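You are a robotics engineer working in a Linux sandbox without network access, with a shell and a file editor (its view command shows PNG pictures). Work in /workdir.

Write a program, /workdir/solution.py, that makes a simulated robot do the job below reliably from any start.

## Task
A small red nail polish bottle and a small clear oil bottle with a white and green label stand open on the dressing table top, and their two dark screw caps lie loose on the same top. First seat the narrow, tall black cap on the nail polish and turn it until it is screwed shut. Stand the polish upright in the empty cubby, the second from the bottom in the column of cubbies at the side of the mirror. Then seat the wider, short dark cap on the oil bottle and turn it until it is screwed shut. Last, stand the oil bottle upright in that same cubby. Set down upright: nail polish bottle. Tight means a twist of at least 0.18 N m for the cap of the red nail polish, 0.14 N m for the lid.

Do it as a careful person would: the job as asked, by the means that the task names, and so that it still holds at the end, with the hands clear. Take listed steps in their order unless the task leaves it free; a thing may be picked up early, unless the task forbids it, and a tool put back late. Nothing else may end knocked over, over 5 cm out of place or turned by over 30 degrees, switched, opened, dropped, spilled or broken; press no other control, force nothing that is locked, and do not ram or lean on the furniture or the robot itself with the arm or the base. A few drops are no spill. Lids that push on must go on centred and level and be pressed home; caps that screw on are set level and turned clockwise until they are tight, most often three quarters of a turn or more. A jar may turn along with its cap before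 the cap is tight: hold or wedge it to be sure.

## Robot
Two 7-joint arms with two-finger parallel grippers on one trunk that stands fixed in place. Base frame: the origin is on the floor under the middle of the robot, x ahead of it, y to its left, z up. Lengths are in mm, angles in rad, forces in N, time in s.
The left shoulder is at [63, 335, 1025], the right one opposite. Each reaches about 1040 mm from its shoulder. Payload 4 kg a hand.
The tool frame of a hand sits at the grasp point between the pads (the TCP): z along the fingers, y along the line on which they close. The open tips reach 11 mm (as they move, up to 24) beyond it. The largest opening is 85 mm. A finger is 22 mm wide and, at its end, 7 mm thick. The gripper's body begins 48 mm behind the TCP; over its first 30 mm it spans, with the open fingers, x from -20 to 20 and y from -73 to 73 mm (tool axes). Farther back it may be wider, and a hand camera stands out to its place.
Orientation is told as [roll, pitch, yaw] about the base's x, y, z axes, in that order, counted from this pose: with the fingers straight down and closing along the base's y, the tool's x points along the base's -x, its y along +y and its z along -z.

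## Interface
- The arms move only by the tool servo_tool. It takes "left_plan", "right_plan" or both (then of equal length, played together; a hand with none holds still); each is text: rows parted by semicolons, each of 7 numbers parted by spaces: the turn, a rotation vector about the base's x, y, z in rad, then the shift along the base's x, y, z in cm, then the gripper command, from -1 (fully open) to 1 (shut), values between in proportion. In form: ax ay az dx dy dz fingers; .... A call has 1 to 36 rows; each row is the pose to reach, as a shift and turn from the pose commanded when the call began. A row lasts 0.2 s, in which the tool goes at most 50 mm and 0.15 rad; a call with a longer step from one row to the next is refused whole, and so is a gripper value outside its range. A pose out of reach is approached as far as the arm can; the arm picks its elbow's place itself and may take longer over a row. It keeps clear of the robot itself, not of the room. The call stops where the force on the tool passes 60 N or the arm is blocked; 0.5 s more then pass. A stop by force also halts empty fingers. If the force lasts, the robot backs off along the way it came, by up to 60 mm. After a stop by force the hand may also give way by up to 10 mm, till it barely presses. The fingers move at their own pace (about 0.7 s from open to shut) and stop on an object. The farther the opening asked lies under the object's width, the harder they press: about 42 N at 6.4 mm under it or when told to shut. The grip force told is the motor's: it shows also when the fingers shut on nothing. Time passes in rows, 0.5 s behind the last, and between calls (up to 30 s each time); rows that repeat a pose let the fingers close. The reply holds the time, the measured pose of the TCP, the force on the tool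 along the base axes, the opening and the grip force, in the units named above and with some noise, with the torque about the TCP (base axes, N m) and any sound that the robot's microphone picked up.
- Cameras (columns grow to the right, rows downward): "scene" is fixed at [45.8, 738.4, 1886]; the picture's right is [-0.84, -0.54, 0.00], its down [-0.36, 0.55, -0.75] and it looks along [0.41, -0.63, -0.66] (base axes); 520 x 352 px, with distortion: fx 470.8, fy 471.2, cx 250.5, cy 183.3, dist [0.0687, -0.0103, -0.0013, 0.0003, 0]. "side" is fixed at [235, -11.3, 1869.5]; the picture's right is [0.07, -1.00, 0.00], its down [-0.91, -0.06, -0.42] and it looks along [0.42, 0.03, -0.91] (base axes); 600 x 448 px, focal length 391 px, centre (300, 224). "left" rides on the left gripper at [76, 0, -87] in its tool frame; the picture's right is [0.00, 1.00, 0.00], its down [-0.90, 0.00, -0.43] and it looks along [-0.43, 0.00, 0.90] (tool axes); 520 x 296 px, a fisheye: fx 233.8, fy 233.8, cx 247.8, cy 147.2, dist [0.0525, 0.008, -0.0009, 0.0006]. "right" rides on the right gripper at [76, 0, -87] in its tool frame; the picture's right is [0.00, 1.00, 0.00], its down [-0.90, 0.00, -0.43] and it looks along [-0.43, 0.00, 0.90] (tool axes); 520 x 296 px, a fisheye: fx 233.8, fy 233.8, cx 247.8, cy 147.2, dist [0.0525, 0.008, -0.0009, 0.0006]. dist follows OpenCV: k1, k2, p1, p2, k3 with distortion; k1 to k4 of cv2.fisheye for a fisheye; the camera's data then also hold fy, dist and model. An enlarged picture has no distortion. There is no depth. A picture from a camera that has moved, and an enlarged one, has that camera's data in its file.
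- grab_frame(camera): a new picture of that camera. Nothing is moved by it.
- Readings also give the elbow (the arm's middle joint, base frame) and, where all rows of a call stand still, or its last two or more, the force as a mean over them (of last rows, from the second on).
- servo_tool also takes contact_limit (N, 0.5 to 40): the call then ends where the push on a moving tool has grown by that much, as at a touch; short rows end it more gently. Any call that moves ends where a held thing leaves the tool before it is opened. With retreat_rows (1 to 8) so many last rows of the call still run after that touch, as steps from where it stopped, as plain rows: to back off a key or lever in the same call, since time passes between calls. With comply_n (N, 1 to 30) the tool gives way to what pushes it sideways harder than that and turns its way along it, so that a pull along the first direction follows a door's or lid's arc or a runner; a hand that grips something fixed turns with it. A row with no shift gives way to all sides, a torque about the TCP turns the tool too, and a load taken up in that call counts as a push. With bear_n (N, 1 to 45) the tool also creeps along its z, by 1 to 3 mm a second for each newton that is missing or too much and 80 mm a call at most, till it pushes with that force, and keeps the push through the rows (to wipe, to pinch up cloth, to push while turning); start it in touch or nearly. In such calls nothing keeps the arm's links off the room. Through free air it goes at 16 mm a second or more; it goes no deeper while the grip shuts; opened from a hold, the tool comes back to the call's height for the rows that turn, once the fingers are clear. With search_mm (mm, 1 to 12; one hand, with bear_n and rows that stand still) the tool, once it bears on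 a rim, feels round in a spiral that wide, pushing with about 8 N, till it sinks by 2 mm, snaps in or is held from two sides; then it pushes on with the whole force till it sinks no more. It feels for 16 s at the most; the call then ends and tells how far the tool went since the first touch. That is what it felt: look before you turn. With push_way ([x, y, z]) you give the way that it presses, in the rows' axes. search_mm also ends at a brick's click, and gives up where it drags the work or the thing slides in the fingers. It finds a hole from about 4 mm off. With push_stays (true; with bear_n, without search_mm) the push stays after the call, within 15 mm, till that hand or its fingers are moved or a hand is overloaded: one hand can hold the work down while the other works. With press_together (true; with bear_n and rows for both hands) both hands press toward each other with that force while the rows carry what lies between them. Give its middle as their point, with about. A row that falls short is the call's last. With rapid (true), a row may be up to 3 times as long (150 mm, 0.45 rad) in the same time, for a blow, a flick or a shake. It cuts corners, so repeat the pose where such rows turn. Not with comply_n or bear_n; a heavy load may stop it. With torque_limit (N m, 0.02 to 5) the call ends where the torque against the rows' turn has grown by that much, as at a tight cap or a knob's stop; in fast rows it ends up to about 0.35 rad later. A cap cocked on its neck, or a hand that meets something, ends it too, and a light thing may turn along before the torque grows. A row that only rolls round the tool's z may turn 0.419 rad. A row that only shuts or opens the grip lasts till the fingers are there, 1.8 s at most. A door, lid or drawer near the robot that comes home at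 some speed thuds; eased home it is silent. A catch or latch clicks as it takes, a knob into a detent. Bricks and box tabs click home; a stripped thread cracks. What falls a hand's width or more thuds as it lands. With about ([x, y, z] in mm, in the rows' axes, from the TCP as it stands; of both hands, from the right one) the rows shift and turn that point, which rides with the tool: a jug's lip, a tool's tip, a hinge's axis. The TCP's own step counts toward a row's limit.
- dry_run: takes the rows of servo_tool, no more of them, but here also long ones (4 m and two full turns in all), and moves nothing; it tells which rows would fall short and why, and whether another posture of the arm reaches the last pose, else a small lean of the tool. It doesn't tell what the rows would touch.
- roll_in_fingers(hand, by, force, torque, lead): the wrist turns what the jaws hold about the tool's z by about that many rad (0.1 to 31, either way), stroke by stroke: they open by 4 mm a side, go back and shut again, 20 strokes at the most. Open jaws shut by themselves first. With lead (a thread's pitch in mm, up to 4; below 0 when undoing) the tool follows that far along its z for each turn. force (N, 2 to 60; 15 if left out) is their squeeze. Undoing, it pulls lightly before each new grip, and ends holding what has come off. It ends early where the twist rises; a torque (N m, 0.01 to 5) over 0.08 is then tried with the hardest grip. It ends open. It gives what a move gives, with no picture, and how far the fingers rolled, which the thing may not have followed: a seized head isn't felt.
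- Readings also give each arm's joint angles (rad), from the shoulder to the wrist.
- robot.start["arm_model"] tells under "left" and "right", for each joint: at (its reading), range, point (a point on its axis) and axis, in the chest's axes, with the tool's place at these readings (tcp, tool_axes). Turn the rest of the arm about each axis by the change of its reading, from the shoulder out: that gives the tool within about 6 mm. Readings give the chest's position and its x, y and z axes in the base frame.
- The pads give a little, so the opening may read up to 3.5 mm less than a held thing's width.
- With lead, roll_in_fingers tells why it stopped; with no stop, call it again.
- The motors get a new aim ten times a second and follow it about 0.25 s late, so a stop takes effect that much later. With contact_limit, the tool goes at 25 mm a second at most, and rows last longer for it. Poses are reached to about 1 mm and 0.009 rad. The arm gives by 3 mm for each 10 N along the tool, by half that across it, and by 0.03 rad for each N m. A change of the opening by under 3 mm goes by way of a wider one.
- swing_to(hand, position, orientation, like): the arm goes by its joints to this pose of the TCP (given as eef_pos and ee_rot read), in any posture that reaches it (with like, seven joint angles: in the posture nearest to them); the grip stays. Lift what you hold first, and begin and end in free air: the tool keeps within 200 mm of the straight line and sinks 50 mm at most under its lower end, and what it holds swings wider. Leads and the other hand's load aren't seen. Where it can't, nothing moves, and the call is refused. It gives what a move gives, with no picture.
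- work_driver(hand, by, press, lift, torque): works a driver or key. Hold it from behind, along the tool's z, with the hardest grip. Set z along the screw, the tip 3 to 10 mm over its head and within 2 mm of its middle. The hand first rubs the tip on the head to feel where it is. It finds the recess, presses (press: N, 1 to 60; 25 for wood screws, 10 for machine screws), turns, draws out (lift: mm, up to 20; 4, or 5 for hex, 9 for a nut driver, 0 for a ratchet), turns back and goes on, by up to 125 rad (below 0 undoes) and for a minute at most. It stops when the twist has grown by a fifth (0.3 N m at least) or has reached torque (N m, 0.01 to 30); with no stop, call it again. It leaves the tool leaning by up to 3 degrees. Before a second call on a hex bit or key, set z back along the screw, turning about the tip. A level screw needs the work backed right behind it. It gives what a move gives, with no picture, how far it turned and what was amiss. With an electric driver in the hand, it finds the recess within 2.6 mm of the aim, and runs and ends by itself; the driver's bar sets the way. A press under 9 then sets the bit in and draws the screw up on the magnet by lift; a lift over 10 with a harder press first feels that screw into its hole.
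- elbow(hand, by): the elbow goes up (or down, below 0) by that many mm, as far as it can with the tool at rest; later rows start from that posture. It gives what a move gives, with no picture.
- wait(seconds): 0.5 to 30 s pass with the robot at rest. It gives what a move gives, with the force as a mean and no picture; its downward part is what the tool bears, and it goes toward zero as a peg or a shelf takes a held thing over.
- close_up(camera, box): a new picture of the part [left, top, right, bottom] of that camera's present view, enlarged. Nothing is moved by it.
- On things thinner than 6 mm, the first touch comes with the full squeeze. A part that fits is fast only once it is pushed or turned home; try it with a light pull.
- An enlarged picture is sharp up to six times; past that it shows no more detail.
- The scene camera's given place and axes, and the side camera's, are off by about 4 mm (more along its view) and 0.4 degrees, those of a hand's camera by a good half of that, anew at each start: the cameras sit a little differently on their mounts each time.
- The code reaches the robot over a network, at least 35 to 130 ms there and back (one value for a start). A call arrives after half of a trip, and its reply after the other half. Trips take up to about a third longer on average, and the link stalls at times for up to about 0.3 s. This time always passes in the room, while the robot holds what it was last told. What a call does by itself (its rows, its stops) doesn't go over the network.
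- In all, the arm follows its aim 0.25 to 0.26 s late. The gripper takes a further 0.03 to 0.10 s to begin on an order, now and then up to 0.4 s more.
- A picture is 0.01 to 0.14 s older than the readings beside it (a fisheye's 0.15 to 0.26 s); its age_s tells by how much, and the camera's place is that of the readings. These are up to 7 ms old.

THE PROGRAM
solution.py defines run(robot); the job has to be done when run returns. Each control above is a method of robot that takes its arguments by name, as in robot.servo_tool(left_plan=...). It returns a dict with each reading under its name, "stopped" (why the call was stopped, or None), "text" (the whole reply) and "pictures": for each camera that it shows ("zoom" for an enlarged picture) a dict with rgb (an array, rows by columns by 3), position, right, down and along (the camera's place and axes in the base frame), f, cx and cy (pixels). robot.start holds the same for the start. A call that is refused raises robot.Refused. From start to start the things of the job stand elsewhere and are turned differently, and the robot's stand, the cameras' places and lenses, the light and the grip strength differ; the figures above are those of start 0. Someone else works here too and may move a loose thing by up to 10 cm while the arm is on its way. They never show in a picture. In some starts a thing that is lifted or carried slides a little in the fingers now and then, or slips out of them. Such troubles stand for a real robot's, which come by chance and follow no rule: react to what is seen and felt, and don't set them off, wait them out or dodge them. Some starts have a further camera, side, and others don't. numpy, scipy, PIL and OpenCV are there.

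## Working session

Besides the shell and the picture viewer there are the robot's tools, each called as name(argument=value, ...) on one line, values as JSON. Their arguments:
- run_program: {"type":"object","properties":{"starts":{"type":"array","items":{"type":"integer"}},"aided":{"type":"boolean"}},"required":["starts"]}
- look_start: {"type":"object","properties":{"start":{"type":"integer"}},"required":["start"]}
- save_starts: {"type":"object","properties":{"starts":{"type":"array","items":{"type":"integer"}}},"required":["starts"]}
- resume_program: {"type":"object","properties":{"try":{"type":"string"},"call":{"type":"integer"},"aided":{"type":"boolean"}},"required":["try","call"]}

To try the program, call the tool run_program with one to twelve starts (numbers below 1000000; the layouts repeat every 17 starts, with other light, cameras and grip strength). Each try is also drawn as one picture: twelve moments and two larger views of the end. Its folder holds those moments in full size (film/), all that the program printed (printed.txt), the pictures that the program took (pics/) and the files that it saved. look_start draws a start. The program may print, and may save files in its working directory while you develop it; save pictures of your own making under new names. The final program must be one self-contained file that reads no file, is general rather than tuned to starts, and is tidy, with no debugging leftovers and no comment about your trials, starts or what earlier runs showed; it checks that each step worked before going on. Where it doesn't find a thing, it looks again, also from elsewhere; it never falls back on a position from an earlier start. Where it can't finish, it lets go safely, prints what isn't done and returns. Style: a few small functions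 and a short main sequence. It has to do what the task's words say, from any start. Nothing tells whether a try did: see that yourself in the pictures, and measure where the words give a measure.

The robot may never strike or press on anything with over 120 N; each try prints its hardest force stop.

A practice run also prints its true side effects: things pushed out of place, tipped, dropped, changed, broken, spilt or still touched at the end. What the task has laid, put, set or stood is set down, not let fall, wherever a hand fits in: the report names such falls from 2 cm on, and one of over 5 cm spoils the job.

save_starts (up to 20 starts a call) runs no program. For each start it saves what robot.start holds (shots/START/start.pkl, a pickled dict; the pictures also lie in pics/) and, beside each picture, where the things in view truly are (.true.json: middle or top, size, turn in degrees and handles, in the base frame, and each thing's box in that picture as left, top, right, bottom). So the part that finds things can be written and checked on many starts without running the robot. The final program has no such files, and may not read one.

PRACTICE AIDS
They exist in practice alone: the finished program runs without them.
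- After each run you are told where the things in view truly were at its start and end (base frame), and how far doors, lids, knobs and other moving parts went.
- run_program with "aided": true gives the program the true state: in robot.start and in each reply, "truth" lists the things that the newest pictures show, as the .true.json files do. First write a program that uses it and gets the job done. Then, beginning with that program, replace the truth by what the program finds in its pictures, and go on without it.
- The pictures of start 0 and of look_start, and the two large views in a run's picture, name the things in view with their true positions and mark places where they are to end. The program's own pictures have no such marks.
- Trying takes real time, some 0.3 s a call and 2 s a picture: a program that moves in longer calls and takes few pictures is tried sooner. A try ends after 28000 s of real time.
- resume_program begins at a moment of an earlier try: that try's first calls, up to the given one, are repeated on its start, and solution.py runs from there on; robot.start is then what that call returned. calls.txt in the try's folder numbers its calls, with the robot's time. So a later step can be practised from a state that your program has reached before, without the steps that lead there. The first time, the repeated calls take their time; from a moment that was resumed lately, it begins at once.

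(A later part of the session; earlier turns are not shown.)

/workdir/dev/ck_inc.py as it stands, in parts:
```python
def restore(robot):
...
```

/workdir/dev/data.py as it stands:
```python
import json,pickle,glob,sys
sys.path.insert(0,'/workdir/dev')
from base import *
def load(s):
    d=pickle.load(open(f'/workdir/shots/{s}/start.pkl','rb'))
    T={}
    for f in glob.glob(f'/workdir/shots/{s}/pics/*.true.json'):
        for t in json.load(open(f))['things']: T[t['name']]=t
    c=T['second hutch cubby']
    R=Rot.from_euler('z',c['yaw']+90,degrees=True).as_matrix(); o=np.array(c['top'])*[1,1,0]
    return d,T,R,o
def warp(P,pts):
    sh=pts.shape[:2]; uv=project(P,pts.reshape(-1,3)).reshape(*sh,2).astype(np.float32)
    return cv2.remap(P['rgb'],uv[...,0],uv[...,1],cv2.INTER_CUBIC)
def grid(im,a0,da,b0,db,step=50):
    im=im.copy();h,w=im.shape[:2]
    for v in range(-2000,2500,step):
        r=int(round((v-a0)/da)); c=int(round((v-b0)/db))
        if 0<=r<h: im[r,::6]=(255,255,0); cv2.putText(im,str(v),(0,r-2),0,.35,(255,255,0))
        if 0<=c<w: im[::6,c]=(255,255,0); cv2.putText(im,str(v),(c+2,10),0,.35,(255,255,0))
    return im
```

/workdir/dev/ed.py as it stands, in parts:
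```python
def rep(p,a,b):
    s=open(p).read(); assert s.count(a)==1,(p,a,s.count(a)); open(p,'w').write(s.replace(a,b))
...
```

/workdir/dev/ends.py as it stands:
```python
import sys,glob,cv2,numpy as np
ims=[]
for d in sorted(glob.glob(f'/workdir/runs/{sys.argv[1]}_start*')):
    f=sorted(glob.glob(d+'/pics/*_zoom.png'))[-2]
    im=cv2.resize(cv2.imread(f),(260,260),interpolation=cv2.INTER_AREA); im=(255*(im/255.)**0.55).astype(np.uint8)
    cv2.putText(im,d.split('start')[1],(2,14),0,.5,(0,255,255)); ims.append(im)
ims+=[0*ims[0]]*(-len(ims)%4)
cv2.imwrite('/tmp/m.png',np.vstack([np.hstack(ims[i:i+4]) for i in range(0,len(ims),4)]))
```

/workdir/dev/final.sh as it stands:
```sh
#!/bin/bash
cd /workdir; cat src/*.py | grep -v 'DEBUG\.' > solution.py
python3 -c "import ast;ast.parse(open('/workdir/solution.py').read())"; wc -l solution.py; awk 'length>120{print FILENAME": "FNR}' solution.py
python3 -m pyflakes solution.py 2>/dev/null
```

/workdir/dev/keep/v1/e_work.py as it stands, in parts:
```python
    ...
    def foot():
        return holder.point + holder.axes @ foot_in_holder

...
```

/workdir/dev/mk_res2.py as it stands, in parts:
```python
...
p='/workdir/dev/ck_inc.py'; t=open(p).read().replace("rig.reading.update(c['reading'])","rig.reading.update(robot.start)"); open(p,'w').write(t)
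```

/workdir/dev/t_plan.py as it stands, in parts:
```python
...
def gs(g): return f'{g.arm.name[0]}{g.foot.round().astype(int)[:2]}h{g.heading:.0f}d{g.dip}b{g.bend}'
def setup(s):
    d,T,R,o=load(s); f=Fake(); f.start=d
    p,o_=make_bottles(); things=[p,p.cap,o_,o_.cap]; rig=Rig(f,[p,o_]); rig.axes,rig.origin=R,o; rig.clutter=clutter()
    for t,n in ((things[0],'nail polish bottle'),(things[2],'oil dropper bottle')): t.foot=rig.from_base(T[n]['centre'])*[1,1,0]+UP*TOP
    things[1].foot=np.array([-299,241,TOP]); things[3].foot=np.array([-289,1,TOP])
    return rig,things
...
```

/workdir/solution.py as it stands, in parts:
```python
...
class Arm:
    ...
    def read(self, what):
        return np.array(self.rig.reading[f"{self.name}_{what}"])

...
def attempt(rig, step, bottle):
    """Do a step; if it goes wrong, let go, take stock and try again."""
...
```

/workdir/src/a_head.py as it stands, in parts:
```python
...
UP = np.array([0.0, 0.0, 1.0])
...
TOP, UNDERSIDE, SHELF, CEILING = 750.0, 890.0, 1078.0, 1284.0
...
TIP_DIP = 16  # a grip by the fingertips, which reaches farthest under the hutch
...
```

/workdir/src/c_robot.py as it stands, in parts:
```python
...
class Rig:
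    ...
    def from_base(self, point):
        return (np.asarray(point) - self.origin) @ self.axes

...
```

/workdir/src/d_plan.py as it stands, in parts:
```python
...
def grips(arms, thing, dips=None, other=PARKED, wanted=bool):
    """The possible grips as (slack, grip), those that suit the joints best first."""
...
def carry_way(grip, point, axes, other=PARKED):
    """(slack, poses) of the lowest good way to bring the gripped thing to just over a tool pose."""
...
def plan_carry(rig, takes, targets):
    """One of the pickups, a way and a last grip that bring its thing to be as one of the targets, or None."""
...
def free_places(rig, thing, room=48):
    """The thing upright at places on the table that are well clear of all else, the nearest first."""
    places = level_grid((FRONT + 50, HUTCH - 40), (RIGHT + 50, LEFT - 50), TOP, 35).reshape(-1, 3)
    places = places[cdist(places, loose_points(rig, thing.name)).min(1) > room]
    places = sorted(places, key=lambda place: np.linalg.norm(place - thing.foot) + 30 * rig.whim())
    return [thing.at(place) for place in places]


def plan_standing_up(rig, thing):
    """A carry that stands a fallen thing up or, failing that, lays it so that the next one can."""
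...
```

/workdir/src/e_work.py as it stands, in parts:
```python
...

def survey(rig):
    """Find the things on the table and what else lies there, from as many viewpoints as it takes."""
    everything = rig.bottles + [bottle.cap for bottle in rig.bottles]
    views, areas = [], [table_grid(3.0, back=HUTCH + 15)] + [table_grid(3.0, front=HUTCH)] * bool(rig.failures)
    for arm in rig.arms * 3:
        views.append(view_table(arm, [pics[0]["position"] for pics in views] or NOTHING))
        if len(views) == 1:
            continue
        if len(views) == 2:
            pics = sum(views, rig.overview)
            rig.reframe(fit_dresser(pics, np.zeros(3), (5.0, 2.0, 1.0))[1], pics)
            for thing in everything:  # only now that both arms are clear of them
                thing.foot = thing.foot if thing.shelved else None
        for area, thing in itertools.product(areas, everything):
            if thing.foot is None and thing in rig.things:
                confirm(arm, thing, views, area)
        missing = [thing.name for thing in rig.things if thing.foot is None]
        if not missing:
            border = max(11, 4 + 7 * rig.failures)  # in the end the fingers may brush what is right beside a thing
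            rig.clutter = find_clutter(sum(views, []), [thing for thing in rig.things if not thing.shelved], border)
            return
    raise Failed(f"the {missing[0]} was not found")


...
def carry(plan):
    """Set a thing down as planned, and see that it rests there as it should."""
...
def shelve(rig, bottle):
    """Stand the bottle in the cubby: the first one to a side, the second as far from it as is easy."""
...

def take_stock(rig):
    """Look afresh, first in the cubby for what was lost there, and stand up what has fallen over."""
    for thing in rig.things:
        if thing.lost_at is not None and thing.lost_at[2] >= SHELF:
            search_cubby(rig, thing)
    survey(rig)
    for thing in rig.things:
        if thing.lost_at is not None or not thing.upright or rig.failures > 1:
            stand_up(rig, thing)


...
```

```bash
cd /workdir/dev; cat > t_hem.py <<'E'
from t_plan import *
rig,things=setup(3); p,_,o,oc=things
p.capped=p.tight=True
p.foot=rig.from_base(np.array([706,56,769.]))*[1,1,0]+UP*TOP; o.foot=rig.from_base(np.array([675,45,790.]))*[1,1,0]+UP*TOP
print(p.foot,o.foot)
for th in (p,o):
  for dips in (None,[75],[90]):
    t=time.time(); G=list(grips(rig.arms,th,dips)); print(th.name,dips,[(round(r,1),gs(g),round(carry_way(g,g.point+[0,120,0],g.axes)[0],1)) for r,g in G][:8],len(G),round(time.time()-t,1),flush=True)
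E
timeout 100 python3 t_hem.py; sed -n '/^def approach/,/^def carry/p' ../src/e_work.py
```

```text
[-259.5081887   119.50104602  750.        ] [-273.65032432   89.80256121  750.        ]
nail polish None [(0.1, 'r[-260  120]h60d21b-1', 0.0), (0.1, 'r[-260  120]h60d25b-1', 0.0), (0.1, 'r[-260  120]h60d16b-1', 0.0), (0.1, 'l[-260  120]h60d21b-1', 0.0), (0.1, 'l[-260  120]h60d16b-1', 0.0), (0.1, 'l[-260  120]h60d25b-1', 0.0), (0.1, 'l[-260  120]h60d25b1', 0.0), (0.1, 'l[-260  120]h60d21b1', 0.0)] 9 2.2
nail polish [75] [] 0 0.2
nail polish [90] [(0.2, 'l[-260  120]h45d90b1', 0.0), (0.4, 'l[-260  120]h60d90b1', 0.0), (0.4, 'l[-260  120]h75d90b1', 0.0), (0.0, 'l[-260  120]h90d90b1', 0.0), (0.0, 'l[-260  120]h-90d90b1', 0.0)] 5 0.2
oil bottle None [(0.4, 'r[-274   90]h105d21b-1', 1.0), (1.0, 'r[-274   90]h60d25b-1', 0.3), (1.0, 'r[-274   90]h60d21b-1', 1.0), (0.7, 'r[-274   90]h105d16b-1', 1.0), (1.0, 'r[-274   90]h90d25b-1', 0.3), (0.7, 'r[-274   90]h45d16b-1', 0.9), (1.0, 'r[-274   90]h45d21b-1', 1.0), (0.8, 'r[-274   90]h90d21b-1', 0.0)] 96 10.7
oil bottle [75] [(0.3, 'l[-274   90]h30d75b1', 0.0), (0.9, 'l[-274   90]h45d75b1', 0.3), (1.0, 'r[-274   90]h75d75b1', 0.0), (0.6, 'r[-274   90]h90d75b1', 0.0), (1.0, 'l[-274   90]h60d75b1', 0.3), (1.0, 'r[-274   90]h60d75b1', 0.0), (0.9, 'r[-274   90]h45d75b1', 0.0), (1.0, 'l[-274   90]h75d75b1', 0.3)] 15 1.1
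oil bottle [90] [(0.4, 'l[-274   90]h30d90b1', 0.0), (1.0, 'l[-274   90]h45d90b1', 0.0), (1.0, 'l[-274   90]h60d90b1', 0.0), (1.0, 'l[-274   90]h75d90b1', 0.0), (0.6, 'l[-274   90]h90d90b1', 0.0), (0.1, 'l[-274   90]h105d90b1', 0.0), (0.1, 'l[-274   90]h-75d90b1', 0.0), (0.6, 'l[-274   90]h-90d90b1', 0.0)] 9 0.2
def approach(grip):
    """Bring the open hand to where a grip begins."""
    arm = grip.arm
    if arm.rig.other(arm).grip is None:
        make_way(arm)
    arm.fingers(grip.opening)
    travel(arm, grip.postures[0])


def measure(grip, thing):
    """Measure where the thing is, from where a grip begins."""
    arm, first = grip.arm, grip.arm.axes
    look(arm, thing, 16)
    if grip.dip == 90:  # a second look with the hand turned cancels the camera's own offset
        arm.move(*grip.poses[1])
        offset = np.linalg.solve((arm.axes - first)[:2, :2], look(arm, thing, 8)[:2])
        DEBUG.say('offset', offset)
        if np.linalg.norm(offset) > 7:
            raise Failed(f"the {thing.name} has moved")
        thing.foot = thing.foot - np.append(arm.axes[:2, :2] @ offset, 0)


def grasp(grip):
    """Take the thing with full force, after a last look at it."""
    arm, thing = grip.arm, grip.thing
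    approach(grip)
    measure(grip, thing)
    grip.aim()
    arm.grip = grip
    arm.move(*grip.poses[-2])
    shift = look(arm, thing, 10)
    if np.linalg.norm(shift if grip.dip == 90 else shift @ grip.axes[:, 1]) > 7:
        raise Failed(f"the {thing.name} has moved")
    if grip.dip != 90:
        grip.aim()
    arm.move(grip.point, grip.axes, step=10, contact_limit=6)
    arm.fingers(0)
    check_grip(arm)
    thing.foot = centred(arm, grip.foot)


def centred(arm, foot):
    """The foot of a held thing, moved to midway between the fingers."""
    return foot - arm.axes[:, 1] * ((foot - arm.point) @ arm.axes[:, 1]) * [1, 1, 0]


def holds_something(arm):
    return arm.opening == 0 and arm.read("gripper_width") > 4


def check_grip(arm):
    if not -6 < arm.read("gripper_width") - arm.grip.span < 2.5:
        raise Failed(f"the {arm.name} hand does not hold the {arm.grip.thing.name}")


def follow(arm, way):
    """Carry the held thing through the poses, noting the way back."""
    for point, axes in way:
        arm.trail.append((arm.point, arm.axes))
        arm.move(point, axes)
        check_grip(arm)


def touch_down(arm, height, beyond=7):
    """Lower the held thing until it bears on something, which is expected at this height of the tool."""
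    while arm.point[2] > height - beyond and holds_something(arm):
        before = arm.point[2]
        stopped = arm.slide(-UP * min(24, before - height + beyond + 1), step=0.7, contact_limit=2)
        DEBUG.say('touch', stopped, arm.point[2] - height, arm.read('gripper_width'))
        if stopped and holds_something(arm) and (arm.point[2] < height + 2 or before - arm.point[2] < 1.5):
            return
    raise Failed(f"the {arm.grip.thing.name} was not set down")


def release(arm):
    """Open the hand and draw it back the way such a grip comes in."""
    grip, arm.grip, arm.trail = arm.grip, None, []
    arm.fingers(grip.opening)
    for point in way_out(arm.point, arm.axes, grip.thing):
        arm.slide(point - arm.point, step=15)


def put_back(arm):
    """Set what the hand still carries down where it came from; it may hang lower than it did."""
    (point, _), *way = arm.trail
    for pose in way[::-1]:
        arm.move(*pose, contact_limit=5)
    touch_down(arm, point[2])


def let_go(rig):
    """Put back what is still carried, and free both hands, the upper one first."""
    for arm in sorted((arm for arm in rig.arms if arm.grip), key=lambda arm: -arm.grip.dip):
        if arm.trail:
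            with contextlib.suppress(Failed):
                if holds_something(arm):
                    put_back(arm)
            arm.grip.thing.lost_at = arm.point
        release(arm)


def carry(plan):
```

```bash
cd /workdir; ls -t dev | head -30; cat dev/ed.py; cat dev/build.sh 2>/dev/null; grep -n "def things" -A6 src/c_robot.py; grep -n -i "resum" dev/*.py dev/*.sh | head; sed -n 190,224p runs/043_start1074/calls.txt | cut -c1-100 | paste - - -
```

```text
t_hem.py
keep
ck_inc.py
mk_res2.py
pp.py
sheet.py
final.sh
t_edge.py
tr.py
x_under.py
t_gen.py
t_lie.py
x_resume.py
t_und2.py
t_under.py
x_touch.py
mk_resume.py
x_drop2.py
x_cub.py
debug.py
t_mov.py
x_lay.py
t_ck.py
x_drop.py
ends.py
t_fit.py
t_set.py
mkset.py
t_rec.py
hollow.py
def rep(p,a,b):
    s=open(p).read(); assert s.count(a)==1,(p,a,s.count(a)); open(p,'w').write(s.replace(a,b))
def cut(p,a,b,new):
    s=open(p).read(); i=s.index(a); j=s.index(b,i) if b else len(s); open(p,'w').write(s[:i]+new+s[j:])
A,B1,B,C,D,W,G=['/workdir/'+f for f in ('src/a_head.py','src/b_vision.py','src/b_vision2.py','src/c_robot.py','src/d_plan.py','src/e_work.py','dev/debug.py')]
#!/bin/bash
# build.sh [extra files]: concatenates the sources into solution.py
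cd /workdir; cat src/*.py "$@" > solution.py; python3 -c "import ast;ast.parse(open('/workdir/solution.py').read())"; wc -l solution.py
16:    def things(self):
17-        """The bottles, and the caps that are not on them."""
18-        return self.bottles + [bottle.cap for bottle in self.bottles if not bottle.capped]
19-
20-    def whim(self):
21-        """A random addition to the cost of a choice, so that a step that fails is tried in other ways."""
22-        return self.random.uniform(0, self.failures)
dev/e5.py:2:    b=resume(robot); B=np.array([549.,163.5,750]); RC=Rot.from_euler('z',210,degrees=True).as_matrix()@DOWN
dev/e6.py:6:    b=resume(robot); B=np.array([549.,163.5,750]); RC=Rot.from_euler('z',210,degrees=True).as_matrix()@DOWN
dev/e7.py:2:    b=resume(robot); RC=Rot.from_euler('z',210,degrees=True).as_matrix()@DOWN
dev/e8.py:2:    b=resume(robot); RC=Rot.from_euler('z',210,degrees=True).as_matrix()@DOWN
dev/e9.py:2:    b=resume(robot); RC=Rot.from_euler('z',210,degrees=True).as_matrix()@DOWN
dev/mk_res2.py:5:pickle.dump(c,open('/tmp/ck.pkl','wb')); os.system('python3 /workdir/dev/mk_resume.py /tmp/ck.pkl')
dev/mk_resume.py:1:"""mk_resume.py CK : writes dev/ck_inc.py with restore(robot) for a resumed practice run."""
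dev/util.py:23:def resume(robot):
190 424.9 s servo_tool	191 426.3 s servo_tool	192 428.3 s servo_tool
193 432.4 s swing_to	194 435.0 s swing_to	195 436.0 s servo_tool
196 438.1 s swing_to	197 439.3 s wait	198 439.4 s close_up
199 440.9 s servo_tool	200 442.0 s wait	201 442.2 s close_up
202 445.1 s servo_tool	203 446.5 s servo_tool	204 447.8 s servo_tool
205 450.3 s servo_tool	206 451.7 s servo_tool	207 453.2 s servo_tool
208 455.0 s servo_tool	209 458.1 s swing_to	210 461.2 s swing_to
211 464.3 s swing_to	212 468.2 s swing_to	213 471.8 s swing_to
214 471.9 s close_up	215 472.1 s close_up	216 472.2 s close_up
217 475.9 s swing_to	218 479.6 s swing_to	219 482.4 s swing_to
220 485.1 s swing_to	221 485.2 s close_up	222 485.3 s close_up
223 485.5 s close_up	224 516.6 s wait	
```

```bash
cd /workdir; cat dev/mk_res2.py dev/mk_resume.py dev/x_resume.py | cut -c1-220
python3 - <<'E'
import sys; sys.path.insert(0,'/workdir/dev')
from ed import *
rep(W,'''def take_stock(rig):
    """Look afresh, first in the cubby for what was lost there, and stand up what has fallen over."""
''','''def spread_out(rig):
    """Where two things are so close that they may hinder a hand, move the one that is easy to take."""
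    for thing, near in itertools.permutations((thing for thing in rig.things if not thing.shelved), 2):
        gap = cdist(thing.foot + thing.points, near.foot + near.points).min()
        if gap < 25 and thing.upright and thing.lost_at is None:
            takes = [(room, take) for room, take in grips(rig.arms, thing) if room > 0.5 and take.dip != TIP_DIP]
            if plan := plan_carry(rig, takes, free_places(rig, thing, 70)[:36:3]):
                carry(plan)


def take_stock(rig):
    """Look afresh, first in the cubby for what was lost there, and stand up what has fallen over."""
''')
rep(W,'''    survey(rig)
    for thing in rig.things:
        if thing.lost_at is not None or not''','''    survey(rig)
    if rig.failures > 1:
        spread_out(rig)
    for thing in rig.things:
        if thing.lost_at is not None or not''')
E
sed -n '/^def survey/,/^def search_cubby/p' src/e_work.py
cd dev; cat > t_hem.py <<'E'
from t_plan import *
def stand(lay,P,O,axis=UP):
    rig,things=setup(lay); p,_,o,oc=things; p.capped=p.tight=True; p.foot=np.array([*P,TOP]); o.foot=np.array([*O,TOP]); p.axis=axis
    t=time.time(); OUT.clear(); spread_out(rig); t1=time.time()-t
    try: shelve(rig,p) if p.upright else carry(plan_standing_up(rig,p))
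    except Failed as e: OUT.append('FAILED')
    print(lay,P,O,' | '.join(OUT),round(t1),round(time.time()-t),flush=True)
C=[(3,(-259.5,119.5),(-273.6,89.8)),(3,(-261,117),(-273.6,89.8)),(0,(-250,150),(-280,150)),(5,(-250,120),(-250,150)),(9,(-240,100),(-240,131),np.array([1.,0,0])),(13,(-280,150),(-250,150))]
stand(*C[int(sys.argv[1])])
E
for i in 0 1 2 3 4 5; do timeout 100 python3 t_hem.py $i & done; wait; nproc
```

```text
import sys,pickle,os,numpy as np; sys.path.insert(0,'/workdir/dev')
from data import load
s=int(sys.argv[1]); d,T,R,o=load(s)
c=dict(step=0,start=d,rig=dict(axes=R,origin=o),reading={},openings=[85.,85.],things=eval(sys.argv[2]))
pickle.dump(c,open('/tmp/ck.pkl','wb')); os.system('python3 /workdir/dev/mk_resume.py /tmp/ck.pkl')
p='/workdir/dev/ck_inc.py'; t=open(p).read().replace("rig.reading.update(c['reading'])","rig.reading.update(robot.start)"); open(p,'w').write(t)
"""mk_resume.py CK : writes dev/ck_inc.py with restore(robot) for a resumed practice run."""
import sys,pickle,base64,zlib,numpy as np
c=pickle.load(open(sys.argv[1],'rb'))
c['start']=dict(c['start']); c['start'].pop('truth',None)
c['start']['pictures']={k:dict(p,rgb=np.zeros_like(p['rgb'])) for k,p in c['start']['pictures'].items()}
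blob=base64.b64encode(zlib.compress(pickle.dumps(c))).decode()
open('/workdir/dev/ck_inc.py','w').write(f'''

def restore(robot):
    import pickle, base64, zlib
    c = pickle.loads(zlib.decompress(base64.b64decode({blob!r})))
    class F: start = c['start']
    b = make_bottles(); rig = Rig(F, b); rig.robot = robot
    for k, v in c['rig'].items(): setattr(rig, k, v)
    rig.reading.update(c['reading']); T = {{x.name: x for x in b + [x.cap for x in b]}}
    for d in c['things']:
        for k, v in d.items(): setattr(T[d['name']], k, v)
    for a, o in zip(rig.arms, c['openings']): a.opening = o
    return rig, c['step']
''')


def run(robot):
    rig, done = restore(robot); polish, oil = rig.bottles; DEBUG.step = done
    steps = [(screw_shut, polish), (shelve, polish), (screw_shut, oil), (shelve, oil), (check_shelved, polish)]
    rig.failures = max(rig.failures, 1)
    try:
        take_stock(rig)
        for step in steps[done:]:
            attempt(rig, *step); DEBUG.say('done', step[0].__name__)
    except Failed as why:
        print('Not done', why)
    DEBUG.end(rig)
def survey(rig):
    """Find the things on the table and what else lies there, from as many viewpoints as it takes."""
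    everything = rig.bottles + [bottle.cap for bottle in rig.bottles]
    views, areas = [], [table_grid(3.0, back=HUTCH + 15)] + [table_grid(3.0, front=HUTCH)] * bool(rig.failures)
    for arm in rig.arms * 3:
        views.append(view_table(arm, [pics[0]["position"] for pics in views] or NOTHING))
        if len(views) == 1:
            continue
        if len(views) == 2:
            pics = sum(views, rig.overview)
            rig.reframe(fit_dresser(pics, np.zeros(3), (5.0, 2.0, 1.0))[1], pics)
            for thing in everything:  # only now that both arms are clear of them
                thing.foot = thing.foot if thing.shelved else None
        for area, thing in itertools.product(areas, everything):
            if thing.foot is None and thing in rig.things:
                confirm(arm, thing, views, area)
        missing = [thing.name for thing in rig.things if thing.foot is None]
        if not missing:
            border = max(11, 4 + 7 * rig.failures)  # in the end the fingers may brush what is right beside a thing
            rig.clutter = find_clutter(sum(views, []), [thing for thing in rig.things if not thing.shelved], border)
            return
    raise Failed(f"the {missing[0]} was not found")


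def look_all_round(rig, bottle):
    """Tell how the bottle rests from three sides together; from just one, other ways of resting may fit too."""
    guises = [guise for guise in bottle.guises(15) if guise.capped == bottle.capped]
    grid, points = bottle.foot + level_grid((-30, 31), (-30, 31), 0, 3.0), bottle.foot + bottle.points
    fits, earlier = 0, NOTHING
    for arm in rig.arms + rig.arms[:1]:
        make_way(arm)
        travel(arm, viewpoint(arm, points[::9], earlier, across=np.array([bottle.axis, UP])))
        pic = arm.close_up(points.mean(0), bottle.height / 2 + 45)
        fits = fits + np.array([grid_fits([pic], guise, grid) for guise in guises])
        guise, row, column = np.unravel_index(fits.argmax(), fits.shape)
        bottle.foot, bottle.axis = grid[row, column], guises[guise].axis
        earlier = np.vstack([earlier, pic["position"]])
        DEBUG.say('round', bottle.name, bottle.foot, bottle.axis, np.sort(fits.max((1, 2)))[::-1][:5], unit(pic['position'] - bottle.foot))


def search_cubby(rig, bottle):
13 (-280, 150) (-250, 150) nail l[-280  150]h0d21b-1>l[-319  212]h-15d21b-1 lift30 s1.0 | nail r[-319  212]h60d25b-1>r[-17  45]h30d25b-1 lift30 s1.0 5 8
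9 (-240, 100) (-240, 131) oil  l[-240  131]h-90d21b-1>l[-214  177]h-75d21b-1 lift30 s1.0 | nail r[-240  100]h90d100b1>r[-249  107]h30d100b1 lift30 s1.0 6 11
3 (-261, 117) (-273.6, 89.8) oil  r[-274   90]h60d21b-1>r[-214   37]h45d21b-1 lift45 s1.0 | nail r[-261  117]h45d25b-1>r[-17  45]h30d25b-1 lift30 s1.0 10 12
3 (-259.5, 119.5) (-273.6, 89.8) oil  r[-274   90]h60d21b-1>r[-214   37]h45d21b-1 lift45 s1.0 | nail r[-260  120]h45d25b-1>r[-17  45]h30d25b-1 lift30 s1.0 10 12
0 (-250, 150) (-280, 150) oil  l[-280  150]h15d21b-1>l[-214   72]h15d21b-1 lift30 s1.0 | nail r[-250  150]h0d25b-1>r[-17 -45]h-30d25b-1 lift30 s1.0 14 15
5 (-250, 120) (-250, 150) oil  l[-250  150]h-90d21b-1>l[-249  212]h-90d21b-1 lift30 s1.0 | nail r[-250  120]h-15d25b-1>r[-17  45]h30d25b-1 lift30 s1.0 26 27
2
```

```bash
cd /workdir; bash dev/final.sh; diff dev/keep/final_043.py solution.py; cp solution.py dev/keep/final_044.py
```

```text
1350 solution.py
1295a1296,1305
> def spread_out(rig):
>     """Where two things are so close that they may hinder a hand, move the one that is easy to take."""
>     for thing, near in itertools.permutations((thing for thing in rig.things if not thing.shelved), 2):
>         gap = cdist(thing.foot + thing.points, near.foot + near.points).min()
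>         if gap < 25 and thing.upright and thing.lost_at is None:
>             takes = [(room, take) for room, take in grips(rig.arms, thing) if room > 0.5 and take.dip != TIP_DIP]
>             if plan := plan_carry(rig, takes, free_places(rig, thing, 70)[:36:3]):
>                 carry(plan)
> 
> 
1301a1312,1313
>     if rig.failures > 1:
>         spread_out(rig)
```

run_program(starts=[1074])

```text
start 1074: the program ran to its end; ended at 627 s after 321 calls; force stops 0; side effects: none; picture: runs/044_start1074/film.png
truly, at the start (base frame, mm): nail polish bottle middle [804.0, 90.0, 769.0], turned 14.0 degrees; second hutch cubby top [805.0, -212.0, 1078.0], turned -135.0 degrees; oil dropper bottle middle [675.0, 45.0, 790.0], turned 120.0 degrees
truly, at the end (base frame, mm): nail polish bottle middle [824.0, -170.0, 1097.0], turned 13.0 degrees; second hutch cubby top [805.0, -212.0, 1078.0], turned -135.0 degrees; oil dropper bottle middle [785.0, -211.0, 1118.0], turned 82.0 degrees
truly, parts that move: white roller drum turns from 0 (shut) to 360 (open) degrees: -1.6 at the start, -1.6 to -1.6 on the way, -1.6 at the end; hair pin case lid turns from 0 (shut) to 115 (open) degrees: -0 at the start, -0 to -0 on the way, -0 at the end; upper dressing table drawer slides from 0 (shut) to 265 (open) mm: 0 at the start, 0 to 0 on the way, 0 at the end; water spray pump slides from 0 (shut) to 5 (open) mm: -0 at the start, -0 to -0 on the way, -0 at the end; wide dressing table drawer slides from 0 (shut) to 265 (open) mm: 0 at the start, 0 to 0 on the way, 0 at the end; lower dressing table drawer slides from 0 (shut) to 265 (open) mm: 0 at the start, 0 to 0 on the way, 0 at the end
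Trying again: the nail polish is not where it was expected.
The tall cap is tight at 0.28 N m.
The short cap is tight at 0.20 N m.
```

save_starts(starts=[1074])

```text
shots/1074: start.pkl, pics/000_scene.true.json, pics/000_right.true.json, pics/000_left.true.json, pics/000_side.true.json
```

```bash
cd /workdir; ls shots/1074 | head -3; python3 dev/mk_res2.py 1074 "[dict(name='nail polish',capped=True,tight=True,foot=np.array([-259.5,119.5,750])),dict(name='oil bottle',foot=np.array([-273.6,89.8,750])),dict(name='short cap',foot=np.array([-289.,1,750]))]"
cat > dev/x_hem.py <<'E'


def run(robot):
    rig, done = restore(robot); polish, oil = rig.bottles
    for arm in rig.arms:
        arm.opening = float(np.clip(round(arm.read("gripper_width")), 20, 85))
    rig.failures = 2
    try:
        take_stock(rig)
        print('after stock', [(t.name, t.foot.round(), t.upright) for t in rig.things])
        attempt(rig, shelve, polish)
        print('shelved', polish.foot.round())
    except Failed as why:
        print('Not done', why)
E
cat dev/keep/final_044.py dev/ck_inc.py dev/x_hem.py > solution.py; python3 -c "import ast;ast.parse(open('/workdir/solution.py').read())"; grep -n "overview" src/*.py | head -5
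```

```text
pics
start.pkl
src/c_robot.py:12:        self.clutter, self.overview = NOTHING, []
src/e_work.py:11:            rig.overview = [dict(pic) for pic in pics]
src/e_work.py:12:            rig.reframe(pose, rig.overview)
src/e_work.py:74:            pics = sum(views, rig.overview)
```

resume_program(try="043_start1074", call=208)

```text
start 1074: the program crashed; ended at 455 s after 0 calls; force stops 0; side effects: nail polish was dropped, not set down; nail polish bottle was let fall 8 cm into its place; picture: runs/046_start1074/film.png
truly, at the start (base frame, mm): nail polish bottle middle [804.0, 90.0, 769.0], turned 14.0 degrees; second hutch cubby top [805.0, -212.0, 1078.0], turned -135.0 degrees; oil dropper bottle middle [675.0, 45.0, 790.0], turned 120.0 degrees
truly, at the end (base frame, mm): nail polish bottle middle [706.0, 56.0, 769.0], turned -7.0 degrees; second hutch cubby top [805.0, -212.0, 1078.0], turned -135.0 degrees; oil dropper bottle middle [675.0, 45.0, 790.0], turned 120.0 degrees; cap of the red nail polish middle [706.0, 56.0, 795.0], turned -7.0 degrees; lotion cap middle [824.0, -134.0, 1024.0], turned -95.0 degrees; body lotion bottle middle [824.0, -134.0, 965.0], turned -95.0 degrees; lid middle [601.0, -7.0, 759.0], turned -135.0 degrees; hand cream tube middle [779.0, -214.0, 977.0], turned -115.0 degrees; shampoo cap middle [894.0, -94.0, 1048.0], turned -75.0 degrees; perfume cap middle [888.0, -47.0, 928.0], turned -135.0 degrees; miniature perfume bottle middle [888.0, -47.0, 916.0], turned -135.0 degrees; shampoo bottle middle [894.0, -94.0, 975.0], turned -75.0 degrees; tube cap middle [779.0, -214.0, 913.0], turned -115.0 degrees; blue lid middle [913.0, -46.0, 925.0], turned -135.0 degrees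; eye gel pot middle [913.0, -46.0, 916.0], turned -135.0 degrees; water spray pump middle [951.0, -43.0, 1045.0], slid to -0.0 (shut 0.0, open 5.0)
truly, parts that move: white roller drum turns from 0 (shut) to 360 (open) degrees: -1.6 at the start, -1.6 to -1.6 on the way, -1.6 at the end; hair pin case lid turns from 0 (shut) to 115 (open) degrees: -0 at the start, -0 to -0 on the way, -0 at the end; upper dressing table drawer slides from 0 (shut) to 265 (open) mm: 0 at the start, 0 to 0 on the way, 0 at the end; wide dressing table drawer slides from 0 (shut) to 265 (open) mm: 0 at the start, 0 to 0 on the way, 0 at the end; lower dressing table drawer slides from 0 (shut) to 265 (open) mm: 0 at the start, 0 to 0 on the way, 0 at the end; water spray pump slides from 0 (shut) to 5 (open) mm: -0 at the start, -0 to -0 on the way, -0 at the end
Traceback (most recent call last):
  File "solution.py", line 1369, in run
    arm.opening = float(np.clip(round(arm.read("gripper_width")), 20, 85))
                                ~~~~~^^^^^^^^^^^^^^^^^^^^^^^^^^^
TypeError: type numpy.ndarray doesn't define __round__ method
```

```bash
cd /workdir; cp dev/keep/final_044.py solution.py; ls runs | tail -3
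```

```text
043_start1084
044_start1074
046_start1074
```

```bash
cd /workdir; sed -i 's/round(arm.read("gripper_width"))/round(float(arm.read("gripper_width")))/' dev/x_hem.py; cat dev/keep/final_044.py dev/ck_inc.py dev/x_hem.py > solution.py; python3 - <<'E'
import pickle,runpy
g=runpy.run_path('/workdir/solution.py')
class R:
    start=pickle.load(open('/workdir/shots/1074/start.pkl','rb')); Refused=RuntimeError
    def __getattr__(s,n):
        def f(**k): raise SystemExit('first call '+n)
        return f
g['run'](R())
E
```

```text
first call swing_to
```

resume_program(try="043_start1074", call=208)

```text
start 1074: the program ran to its end; ended at 807 s after 147 calls; force stops 0; side effects: none; picture: runs/047_start1074/film.png
truly, at the start (base frame, mm): nail polish bottle middle [804.0, 90.0, 769.0], turned 14.0 degrees; second hutch cubby top [805.0, -212.0, 1078.0], turned -135.0 degrees; oil dropper bottle middle [675.0, 45.0, 790.0], turned 120.0 degrees
truly, at the end (base frame, mm): nail polish bottle middle [825.0, -170.0, 1097.0], turned -15.0 degrees; second hutch cubby top [805.0, -212.0, 1078.0], turned -135.0 degrees; oil dropper bottle middle [682.0, -36.0, 790.0], turned 91.0 degrees; cap of the red nail polish middle [825.0, -170.0, 1123.0], turned -16.0 degrees; lotion cap middle [824.0, -134.0, 1024.0], turned -95.0 degrees; hand cream tube middle [779.0, -214.0, 977.0], turned -115.0 degrees; shampoo cap middle [894.0, -94.0, 1048.0], turned -75.0 degrees; body lotion bottle middle [824.0, -134.0, 965.0], turned -95.0 degrees; conditioner cap middle [932.0, -130.0, 1048.0], turned -75.0 degrees; tube cap middle [779.0, -214.0, 913.0], turned -115.0 degrees; shampoo bottle middle [894.0, -94.0, 975.0], turned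 -75.0 degrees; hair spray can middle [778.0, -269.0, 1377.0], turned -135.0 degrees; water spray pump middle [951.0, -43.0, 1045.0], slid to -0.0 (shut 0.0, open 5.0); conditioner bottle middle [932.0, -130.0, 975.0], turned -75.0 degrees; perfume cap middle [888.0, -47.0, 928.0], turned -135.0 degrees; miniature perfume bottle middle [888.0, -47.0, 916.0], turned -135.0 degrees
truly, parts that move: water spray pump slides from 0 (shut) to 5 (open) mm: -0 at the start, -0 to -0 on the way, -0 at the end; upper dressing table drawer slides from 0 (shut) to 265 (open) mm: 0 at the start, 0 to 0 on the way, 0 at the end; lower dressing table drawer slides from 0 (shut) to 265 (open) mm: 0 at the start, 0 to 0 on the way, 0 at the end; hair pin case lid turns from 0 (shut) to 115 (open) degrees: -0 at the start, -0 to -0 on the way, -0 at the end; white roller drum turns from 0 (shut) to 360 (open) degrees: -1.6 at the start, -1.6 to -1.6 on the way, -1.6 at the end; scent pump slides from 0 (shut) to 2 (open) mm: -0 at the start, -0 to -0 on the way, -0 at the end
after stock [('nail polish', array([-260.,  117.,  750.]), np.True_), ('oil bottle', array([-213.,   39.,  750.]), np.True_), ('short cap', array([-290.,    2.,  750.]), np.True_)]
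Trying again: the right hand does not hold the nail polish.
shelved [ -16.   47. 1078.]
```

```bash
cd /workdir; cp dev/keep/final_044.py solution.py; ls runs | tail -2
```

```text
046_start1074
047_start1074
```

```bash
cd /workdir; cmp solution.py dev/keep/final_044.py && echo final; grep -n -i "debug\|open(\|pickle\|truth" solution.py
```

```text
final
```

run_program(starts=[1085,1086,1087,1088,1090,1091])

```text
start 1085: the program ran to its end; ended at 426 s after 228 calls; force stops 0; side effects: none; picture: runs/048_start1085/film.png
truly, at the start (base frame, mm): nail polish bottle middle [725.0, 248.0, 769.0], turned 151.0 degrees; second hutch cubby top [734.0, -212.0, 1078.0], turned -135.0 degrees; oil dropper bottle middle [608.0, 103.0, 790.0], turned 37.0 degrees; hair spray can middle [707.0, -269.0, 1377.0], turned -135.0 degrees; lid middle [707.0, -269.0, 1444.0], turned -135.0 degrees
truly, at the end (base frame, mm): nail polish bottle middle [753.0, -166.0, 1097.0], turned 115.0 degrees; second hutch cubby top [734.0, -212.0, 1078.0], turned -135.0 degrees; oil dropper bottle middle [715.0, -211.0, 1118.0], turned -8.0 degrees
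truly, parts that move: water spray pump slides from 0 (shut) to 5 (open) mm: -0 at the start, -0 to -0 on the way, -0 at the end; white roller drum turns from 0 (shut) to 360 (open) degrees: -1.6 at the start, -1.6 to -1.6 on the way, -1.6 at the end; wide dressing table drawer slides from 0 (shut) to 265 (open) mm: 0 at the start, 0 to 0 on the way, 0 at the end; upper dressing table drawer slides from 0 (shut) to 265 (open) mm: 0 at the start, 0 to 0 on the way, 0 at the end; hair pin case lid turns from 0 (shut) to 115 (open) degrees: -0 at the start, -0 to -0 on the way, -0 at the end; bare refill drum turns from 0 (shut) to 360 (open) degrees: 0 at the start, 0 to 0 on the way, 0 at the end; lower dressing table drawer slides from 0 (shut) to 265 (open) mm: 0 at the start, 0 to 0 on the way, 0 at the end
The tall cap is tight at 0.26 N m.
The short cap is tight at 0.20 N m.

start 1086: the program ran to its end; ended at 524 s after 281 calls; force stops 0; side effects: none; picture: runs/048_start1086/film.png
truly, at the start (base frame, mm): nail polish bottle middle [704.0, 96.0, 769.0], turned 92.0 degrees; second hutch cubby top [805.0, -212.0, 1078.0], turned -135.0 degrees; oil dropper bottle middle [825.0, 134.0, 790.0], turned -20.0 degrees
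truly, at the end (base frame, mm): nail polish bottle middle [832.0, -164.0, 1097.0], turned 62.0 degrees; second hutch cubby top [805.0, -212.0, 1078.0], turned -135.0 degrees; oil dropper bottle middle [789.0, -209.0, 1118.0], turned -63.0 degrees
truly, parts that move: white roller drum turns from 0 (shut) to 360 (open) degrees: -1.6 at the start, -1.6 to -1.6 on the way, -1.6 at the end; wide dressing table drawer slides from 0 (shut) to 265 (open) mm: 0 at the start, 0 to 0 on the way, 0 at the end; upper dressing table drawer slides from 0 (shut) to 265 (open) mm: 0 at the start, 0 to 0 on the way, 0 at the end; hair pin case lid turns from 0 (shut) to 115 (open) degrees: -0 at the start, -0 to -0 on the way, -0 at the end; lower dressing table drawer slides from 0 (shut) to 265 (open) mm: 0 at the start, 0 to 0 on the way, 0 at the end; water spray pump slides from 0 (shut) to 5 (open) mm: -0 at the start, -0 to -0 on the way, -0 at the end
The tall cap is tight at 0.26 N m.
The short cap is tight at 0.22 N m.

start 1087: the program ran to its end; ended at 480 s after 248 calls; force stops 0; side effects: none; picture: runs/048_start1087/film.png
truly, at the start (base frame, mm): nail polish bottle middle [491.0, 18.0, 769.0], turned -48.0 degrees; second hutch cubby top [734.0, -212.0, 1078.0], turned -135.0 degrees; oil dropper bottle middle [559.0, 32.0, 790.0], turned -154.0 degrees; hair spray can middle [707.0, -269.0, 1377.0], turned -135.0 degrees; lid middle [707.0, -269.0, 1444.0], turned -135.0 degrees
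truly, at the end (base frame, mm): nail polish bottle middle [751.0, -169.0, 1097.0], turned -29.0 degrees; second hutch cubby top [734.0, -212.0, 1078.0], turned -135.0 degrees; oil dropper bottle middle [709.0, -206.0, 1118.0], turned -180.0 degrees
truly, parts that move: water spray pump slides from 0 (shut) to 5 (open) mm: -0 at the start, -0 to -0 on the way, -0 at the end; upper dressing table drawer slides from 0 (shut) to 265 (open) mm: 0 at the start, 0 to 0 on the way, 0 at the end; lower dressing table drawer slides from 0 (shut) to 265 (open) mm: 0 at the start, 0 to 0 on the way, 0 at the end; white roller drum turns from 0 (shut) to 360 (open) degrees: -1.6 at the start, -1.6 to -1.6 on the way, -1.6 at the end; hair pin case lid turns from 0 (shut) to 115 (open) degrees: -0 at the start, -0 to -0 on the way, -0 at the end; wide dressing table drawer slides from 0 (shut) to 265 (open) mm: 0 at the start, 0 to 0 on the way, 0 at the end
The tall cap is tight at 0.29 N m.
The short cap is tight at 0.23 N m.

start 1088: the program ran to its end; ended at 452 s after 243 calls; force stops 0; side effects: none; picture: runs/048_start1088/film.png
truly, at the start (base frame, mm): nail polish bottle middle [531.0, 66.0, 769.0], turned -34.0 degrees; second hutch cubby top [819.0, -81.0, 1078.0], turned -90.0 degrees; oil dropper bottle middle [475.0, 166.0, 790.0], turned -129.0 degrees
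truly, at the end (base frame, mm): nail polish bottle middle [795.0, -125.0, 1097.0], turned -64.0 degrees; second hutch cubby top [819.0, -81.0, 1078.0], turned -90.0 degrees; oil dropper bottle middle [792.0, -67.0, 1118.0], turned -159.0 degrees
truly, parts that move: water spray pump slides from 0 (shut) to 5 (open) mm: -0 at the start, -0 to -0 on the way, -0 at the end; upper dressing table drawer slides from 0 (shut) to 265 (open) mm: 0 at the start, 0 to 0 on the way, 0 at the end; white roller drum turns from 0 (shut) to 360 (open) degrees: -1.6 at the start, -1.6 to -1.6 on the way, -1.6 at the end; lower dressing table drawer slides from 0 (shut) to 265 (open) mm: 0 at the start, 0 to 0 on the way, 0 at the end; wide dressing table drawer slides from 0 (shut) to 265 (open) mm: 0 at the start, 0 to 0 on the way, 0 at the end; hair pin case lid turns from 0 (shut) to 115 (open) degrees: -0 at the start, -0 to -0 on the way, -0 at the end
The tall cap is tight at 0.24 N m.
The short cap is tight at 0.20 N m.

start 1090: the program ran to its end; ended at 716 s after 328 calls; force stops 0; side effects: none; picture: runs/048_start1090/film.png
truly, at the start (base frame, mm): nail polish bottle middle [641.0, -122.0, 769.0], turned 147.0 degrees; second hutch cubby top [734.0, -212.0, 1078.0], turned -135.0 degrees; oil dropper bottle middle [745.0, 6.0, 790.0], turned 164.0 degrees; hair spray can middle [707.0, -269.0, 1377.0], turned -135.0 degrees; lid middle [707.0, -269.0, 1444.0], turned -135.0 degrees
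truly, at the end (base frame, mm): nail polish bottle middle [749.0, -171.0, 1097.0], turned -121.0 degrees; second hutch cubby top [734.0, -212.0, 1078.0], turned -135.0 degrees; oil dropper bottle middle [709.0, -215.0, 1118.0], turned 121.0 degrees
truly, parts that move: upper dressing table drawer slides from 0 (shut) to 265 (open) mm: 0 at the start, 0 to 0 on the way, 0 at the end; lower dressing table drawer slides from 0 (shut) to 265 (open) mm: 0 at the start, 0 to 0 on the way, 0 at the end; water spray pump slides from 0 (shut) to 5 (open) mm: -0 at the start, -0 to -0 on the way, -0 at the end; white roller drum turns from 0 (shut) to 360 (open) degrees: -1.6 at the start, -1.6 to -1.6 on the way, -1.6 at the end; hair pin case lid turns from 0 (shut) to 115 (open) degrees: -0 at the start, -0 to -0 on the way, -0 at the end; wide dressing table drawer slides from 0 (shut) to 265 (open) mm: 0 at the start, 0 to 0 on the way, 0 at the end
The tall cap is tight at 0.26 N m.
Trying again: the right hand does not hold the nail polish.
The short cap is tight at 0.22 N m.

start 1091: the program ran to its end; ended at 527 s after 269 calls; force stops 0; side effects: none; picture: runs/048_start1091/film.png
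truly, at the start (base frame, mm): nail polish bottle middle [804.0, 90.0, 769.0], turned 14.0 degrees; second hutch cubby top [805.0, -212.0, 1078.0], turned -135.0 degrees; oil dropper bottle middle [675.0, 45.0, 790.0], turned 121.0 degrees
truly, at the end (base frame, mm): nail polish bottle middle [830.0, -169.0, 1097.0], turned -50.0 degrees; second hutch cubby top [805.0, -212.0, 1078.0], turned -135.0 degrees; oil dropper bottle middle [787.0, -213.0, 1118.0], turned 75.0 degrees
truly, parts that move: white roller drum turns from 0 (shut) to 360 (open) degrees: -1.6 at the start, -1.6 to -1.6 on the way, -1.6 at the end; upper dressing table drawer slides from 0 (shut) to 265 (open) mm: 0 at the start, 0 to 0 on the way, 0 at the end; hair pin case lid turns from 0 (shut) to 115 (open) degrees: -0 at the start, -0 to -0 on the way, -0 at the end; wide dressing table drawer slides from 0 (shut) to 265 (open) mm: 0 at the start, 0 to 0 on the way, 0 at the end; lower dressing table drawer slides from 0 (shut) to 265 (open) mm: 0 at the start, 0 to 0 on the way, 0 at the end; water spray pump slides from 0 (shut) to 5 (open) mm: -0 at the start, -0 to -0 on the way, -0 at the end
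The tall cap is tight at 0.26 N m.
The short cap is tight at 0.21 N m.
```

```bash
cd /workdir; python3 dev/ends.py 048
```

```text
(no output)
```

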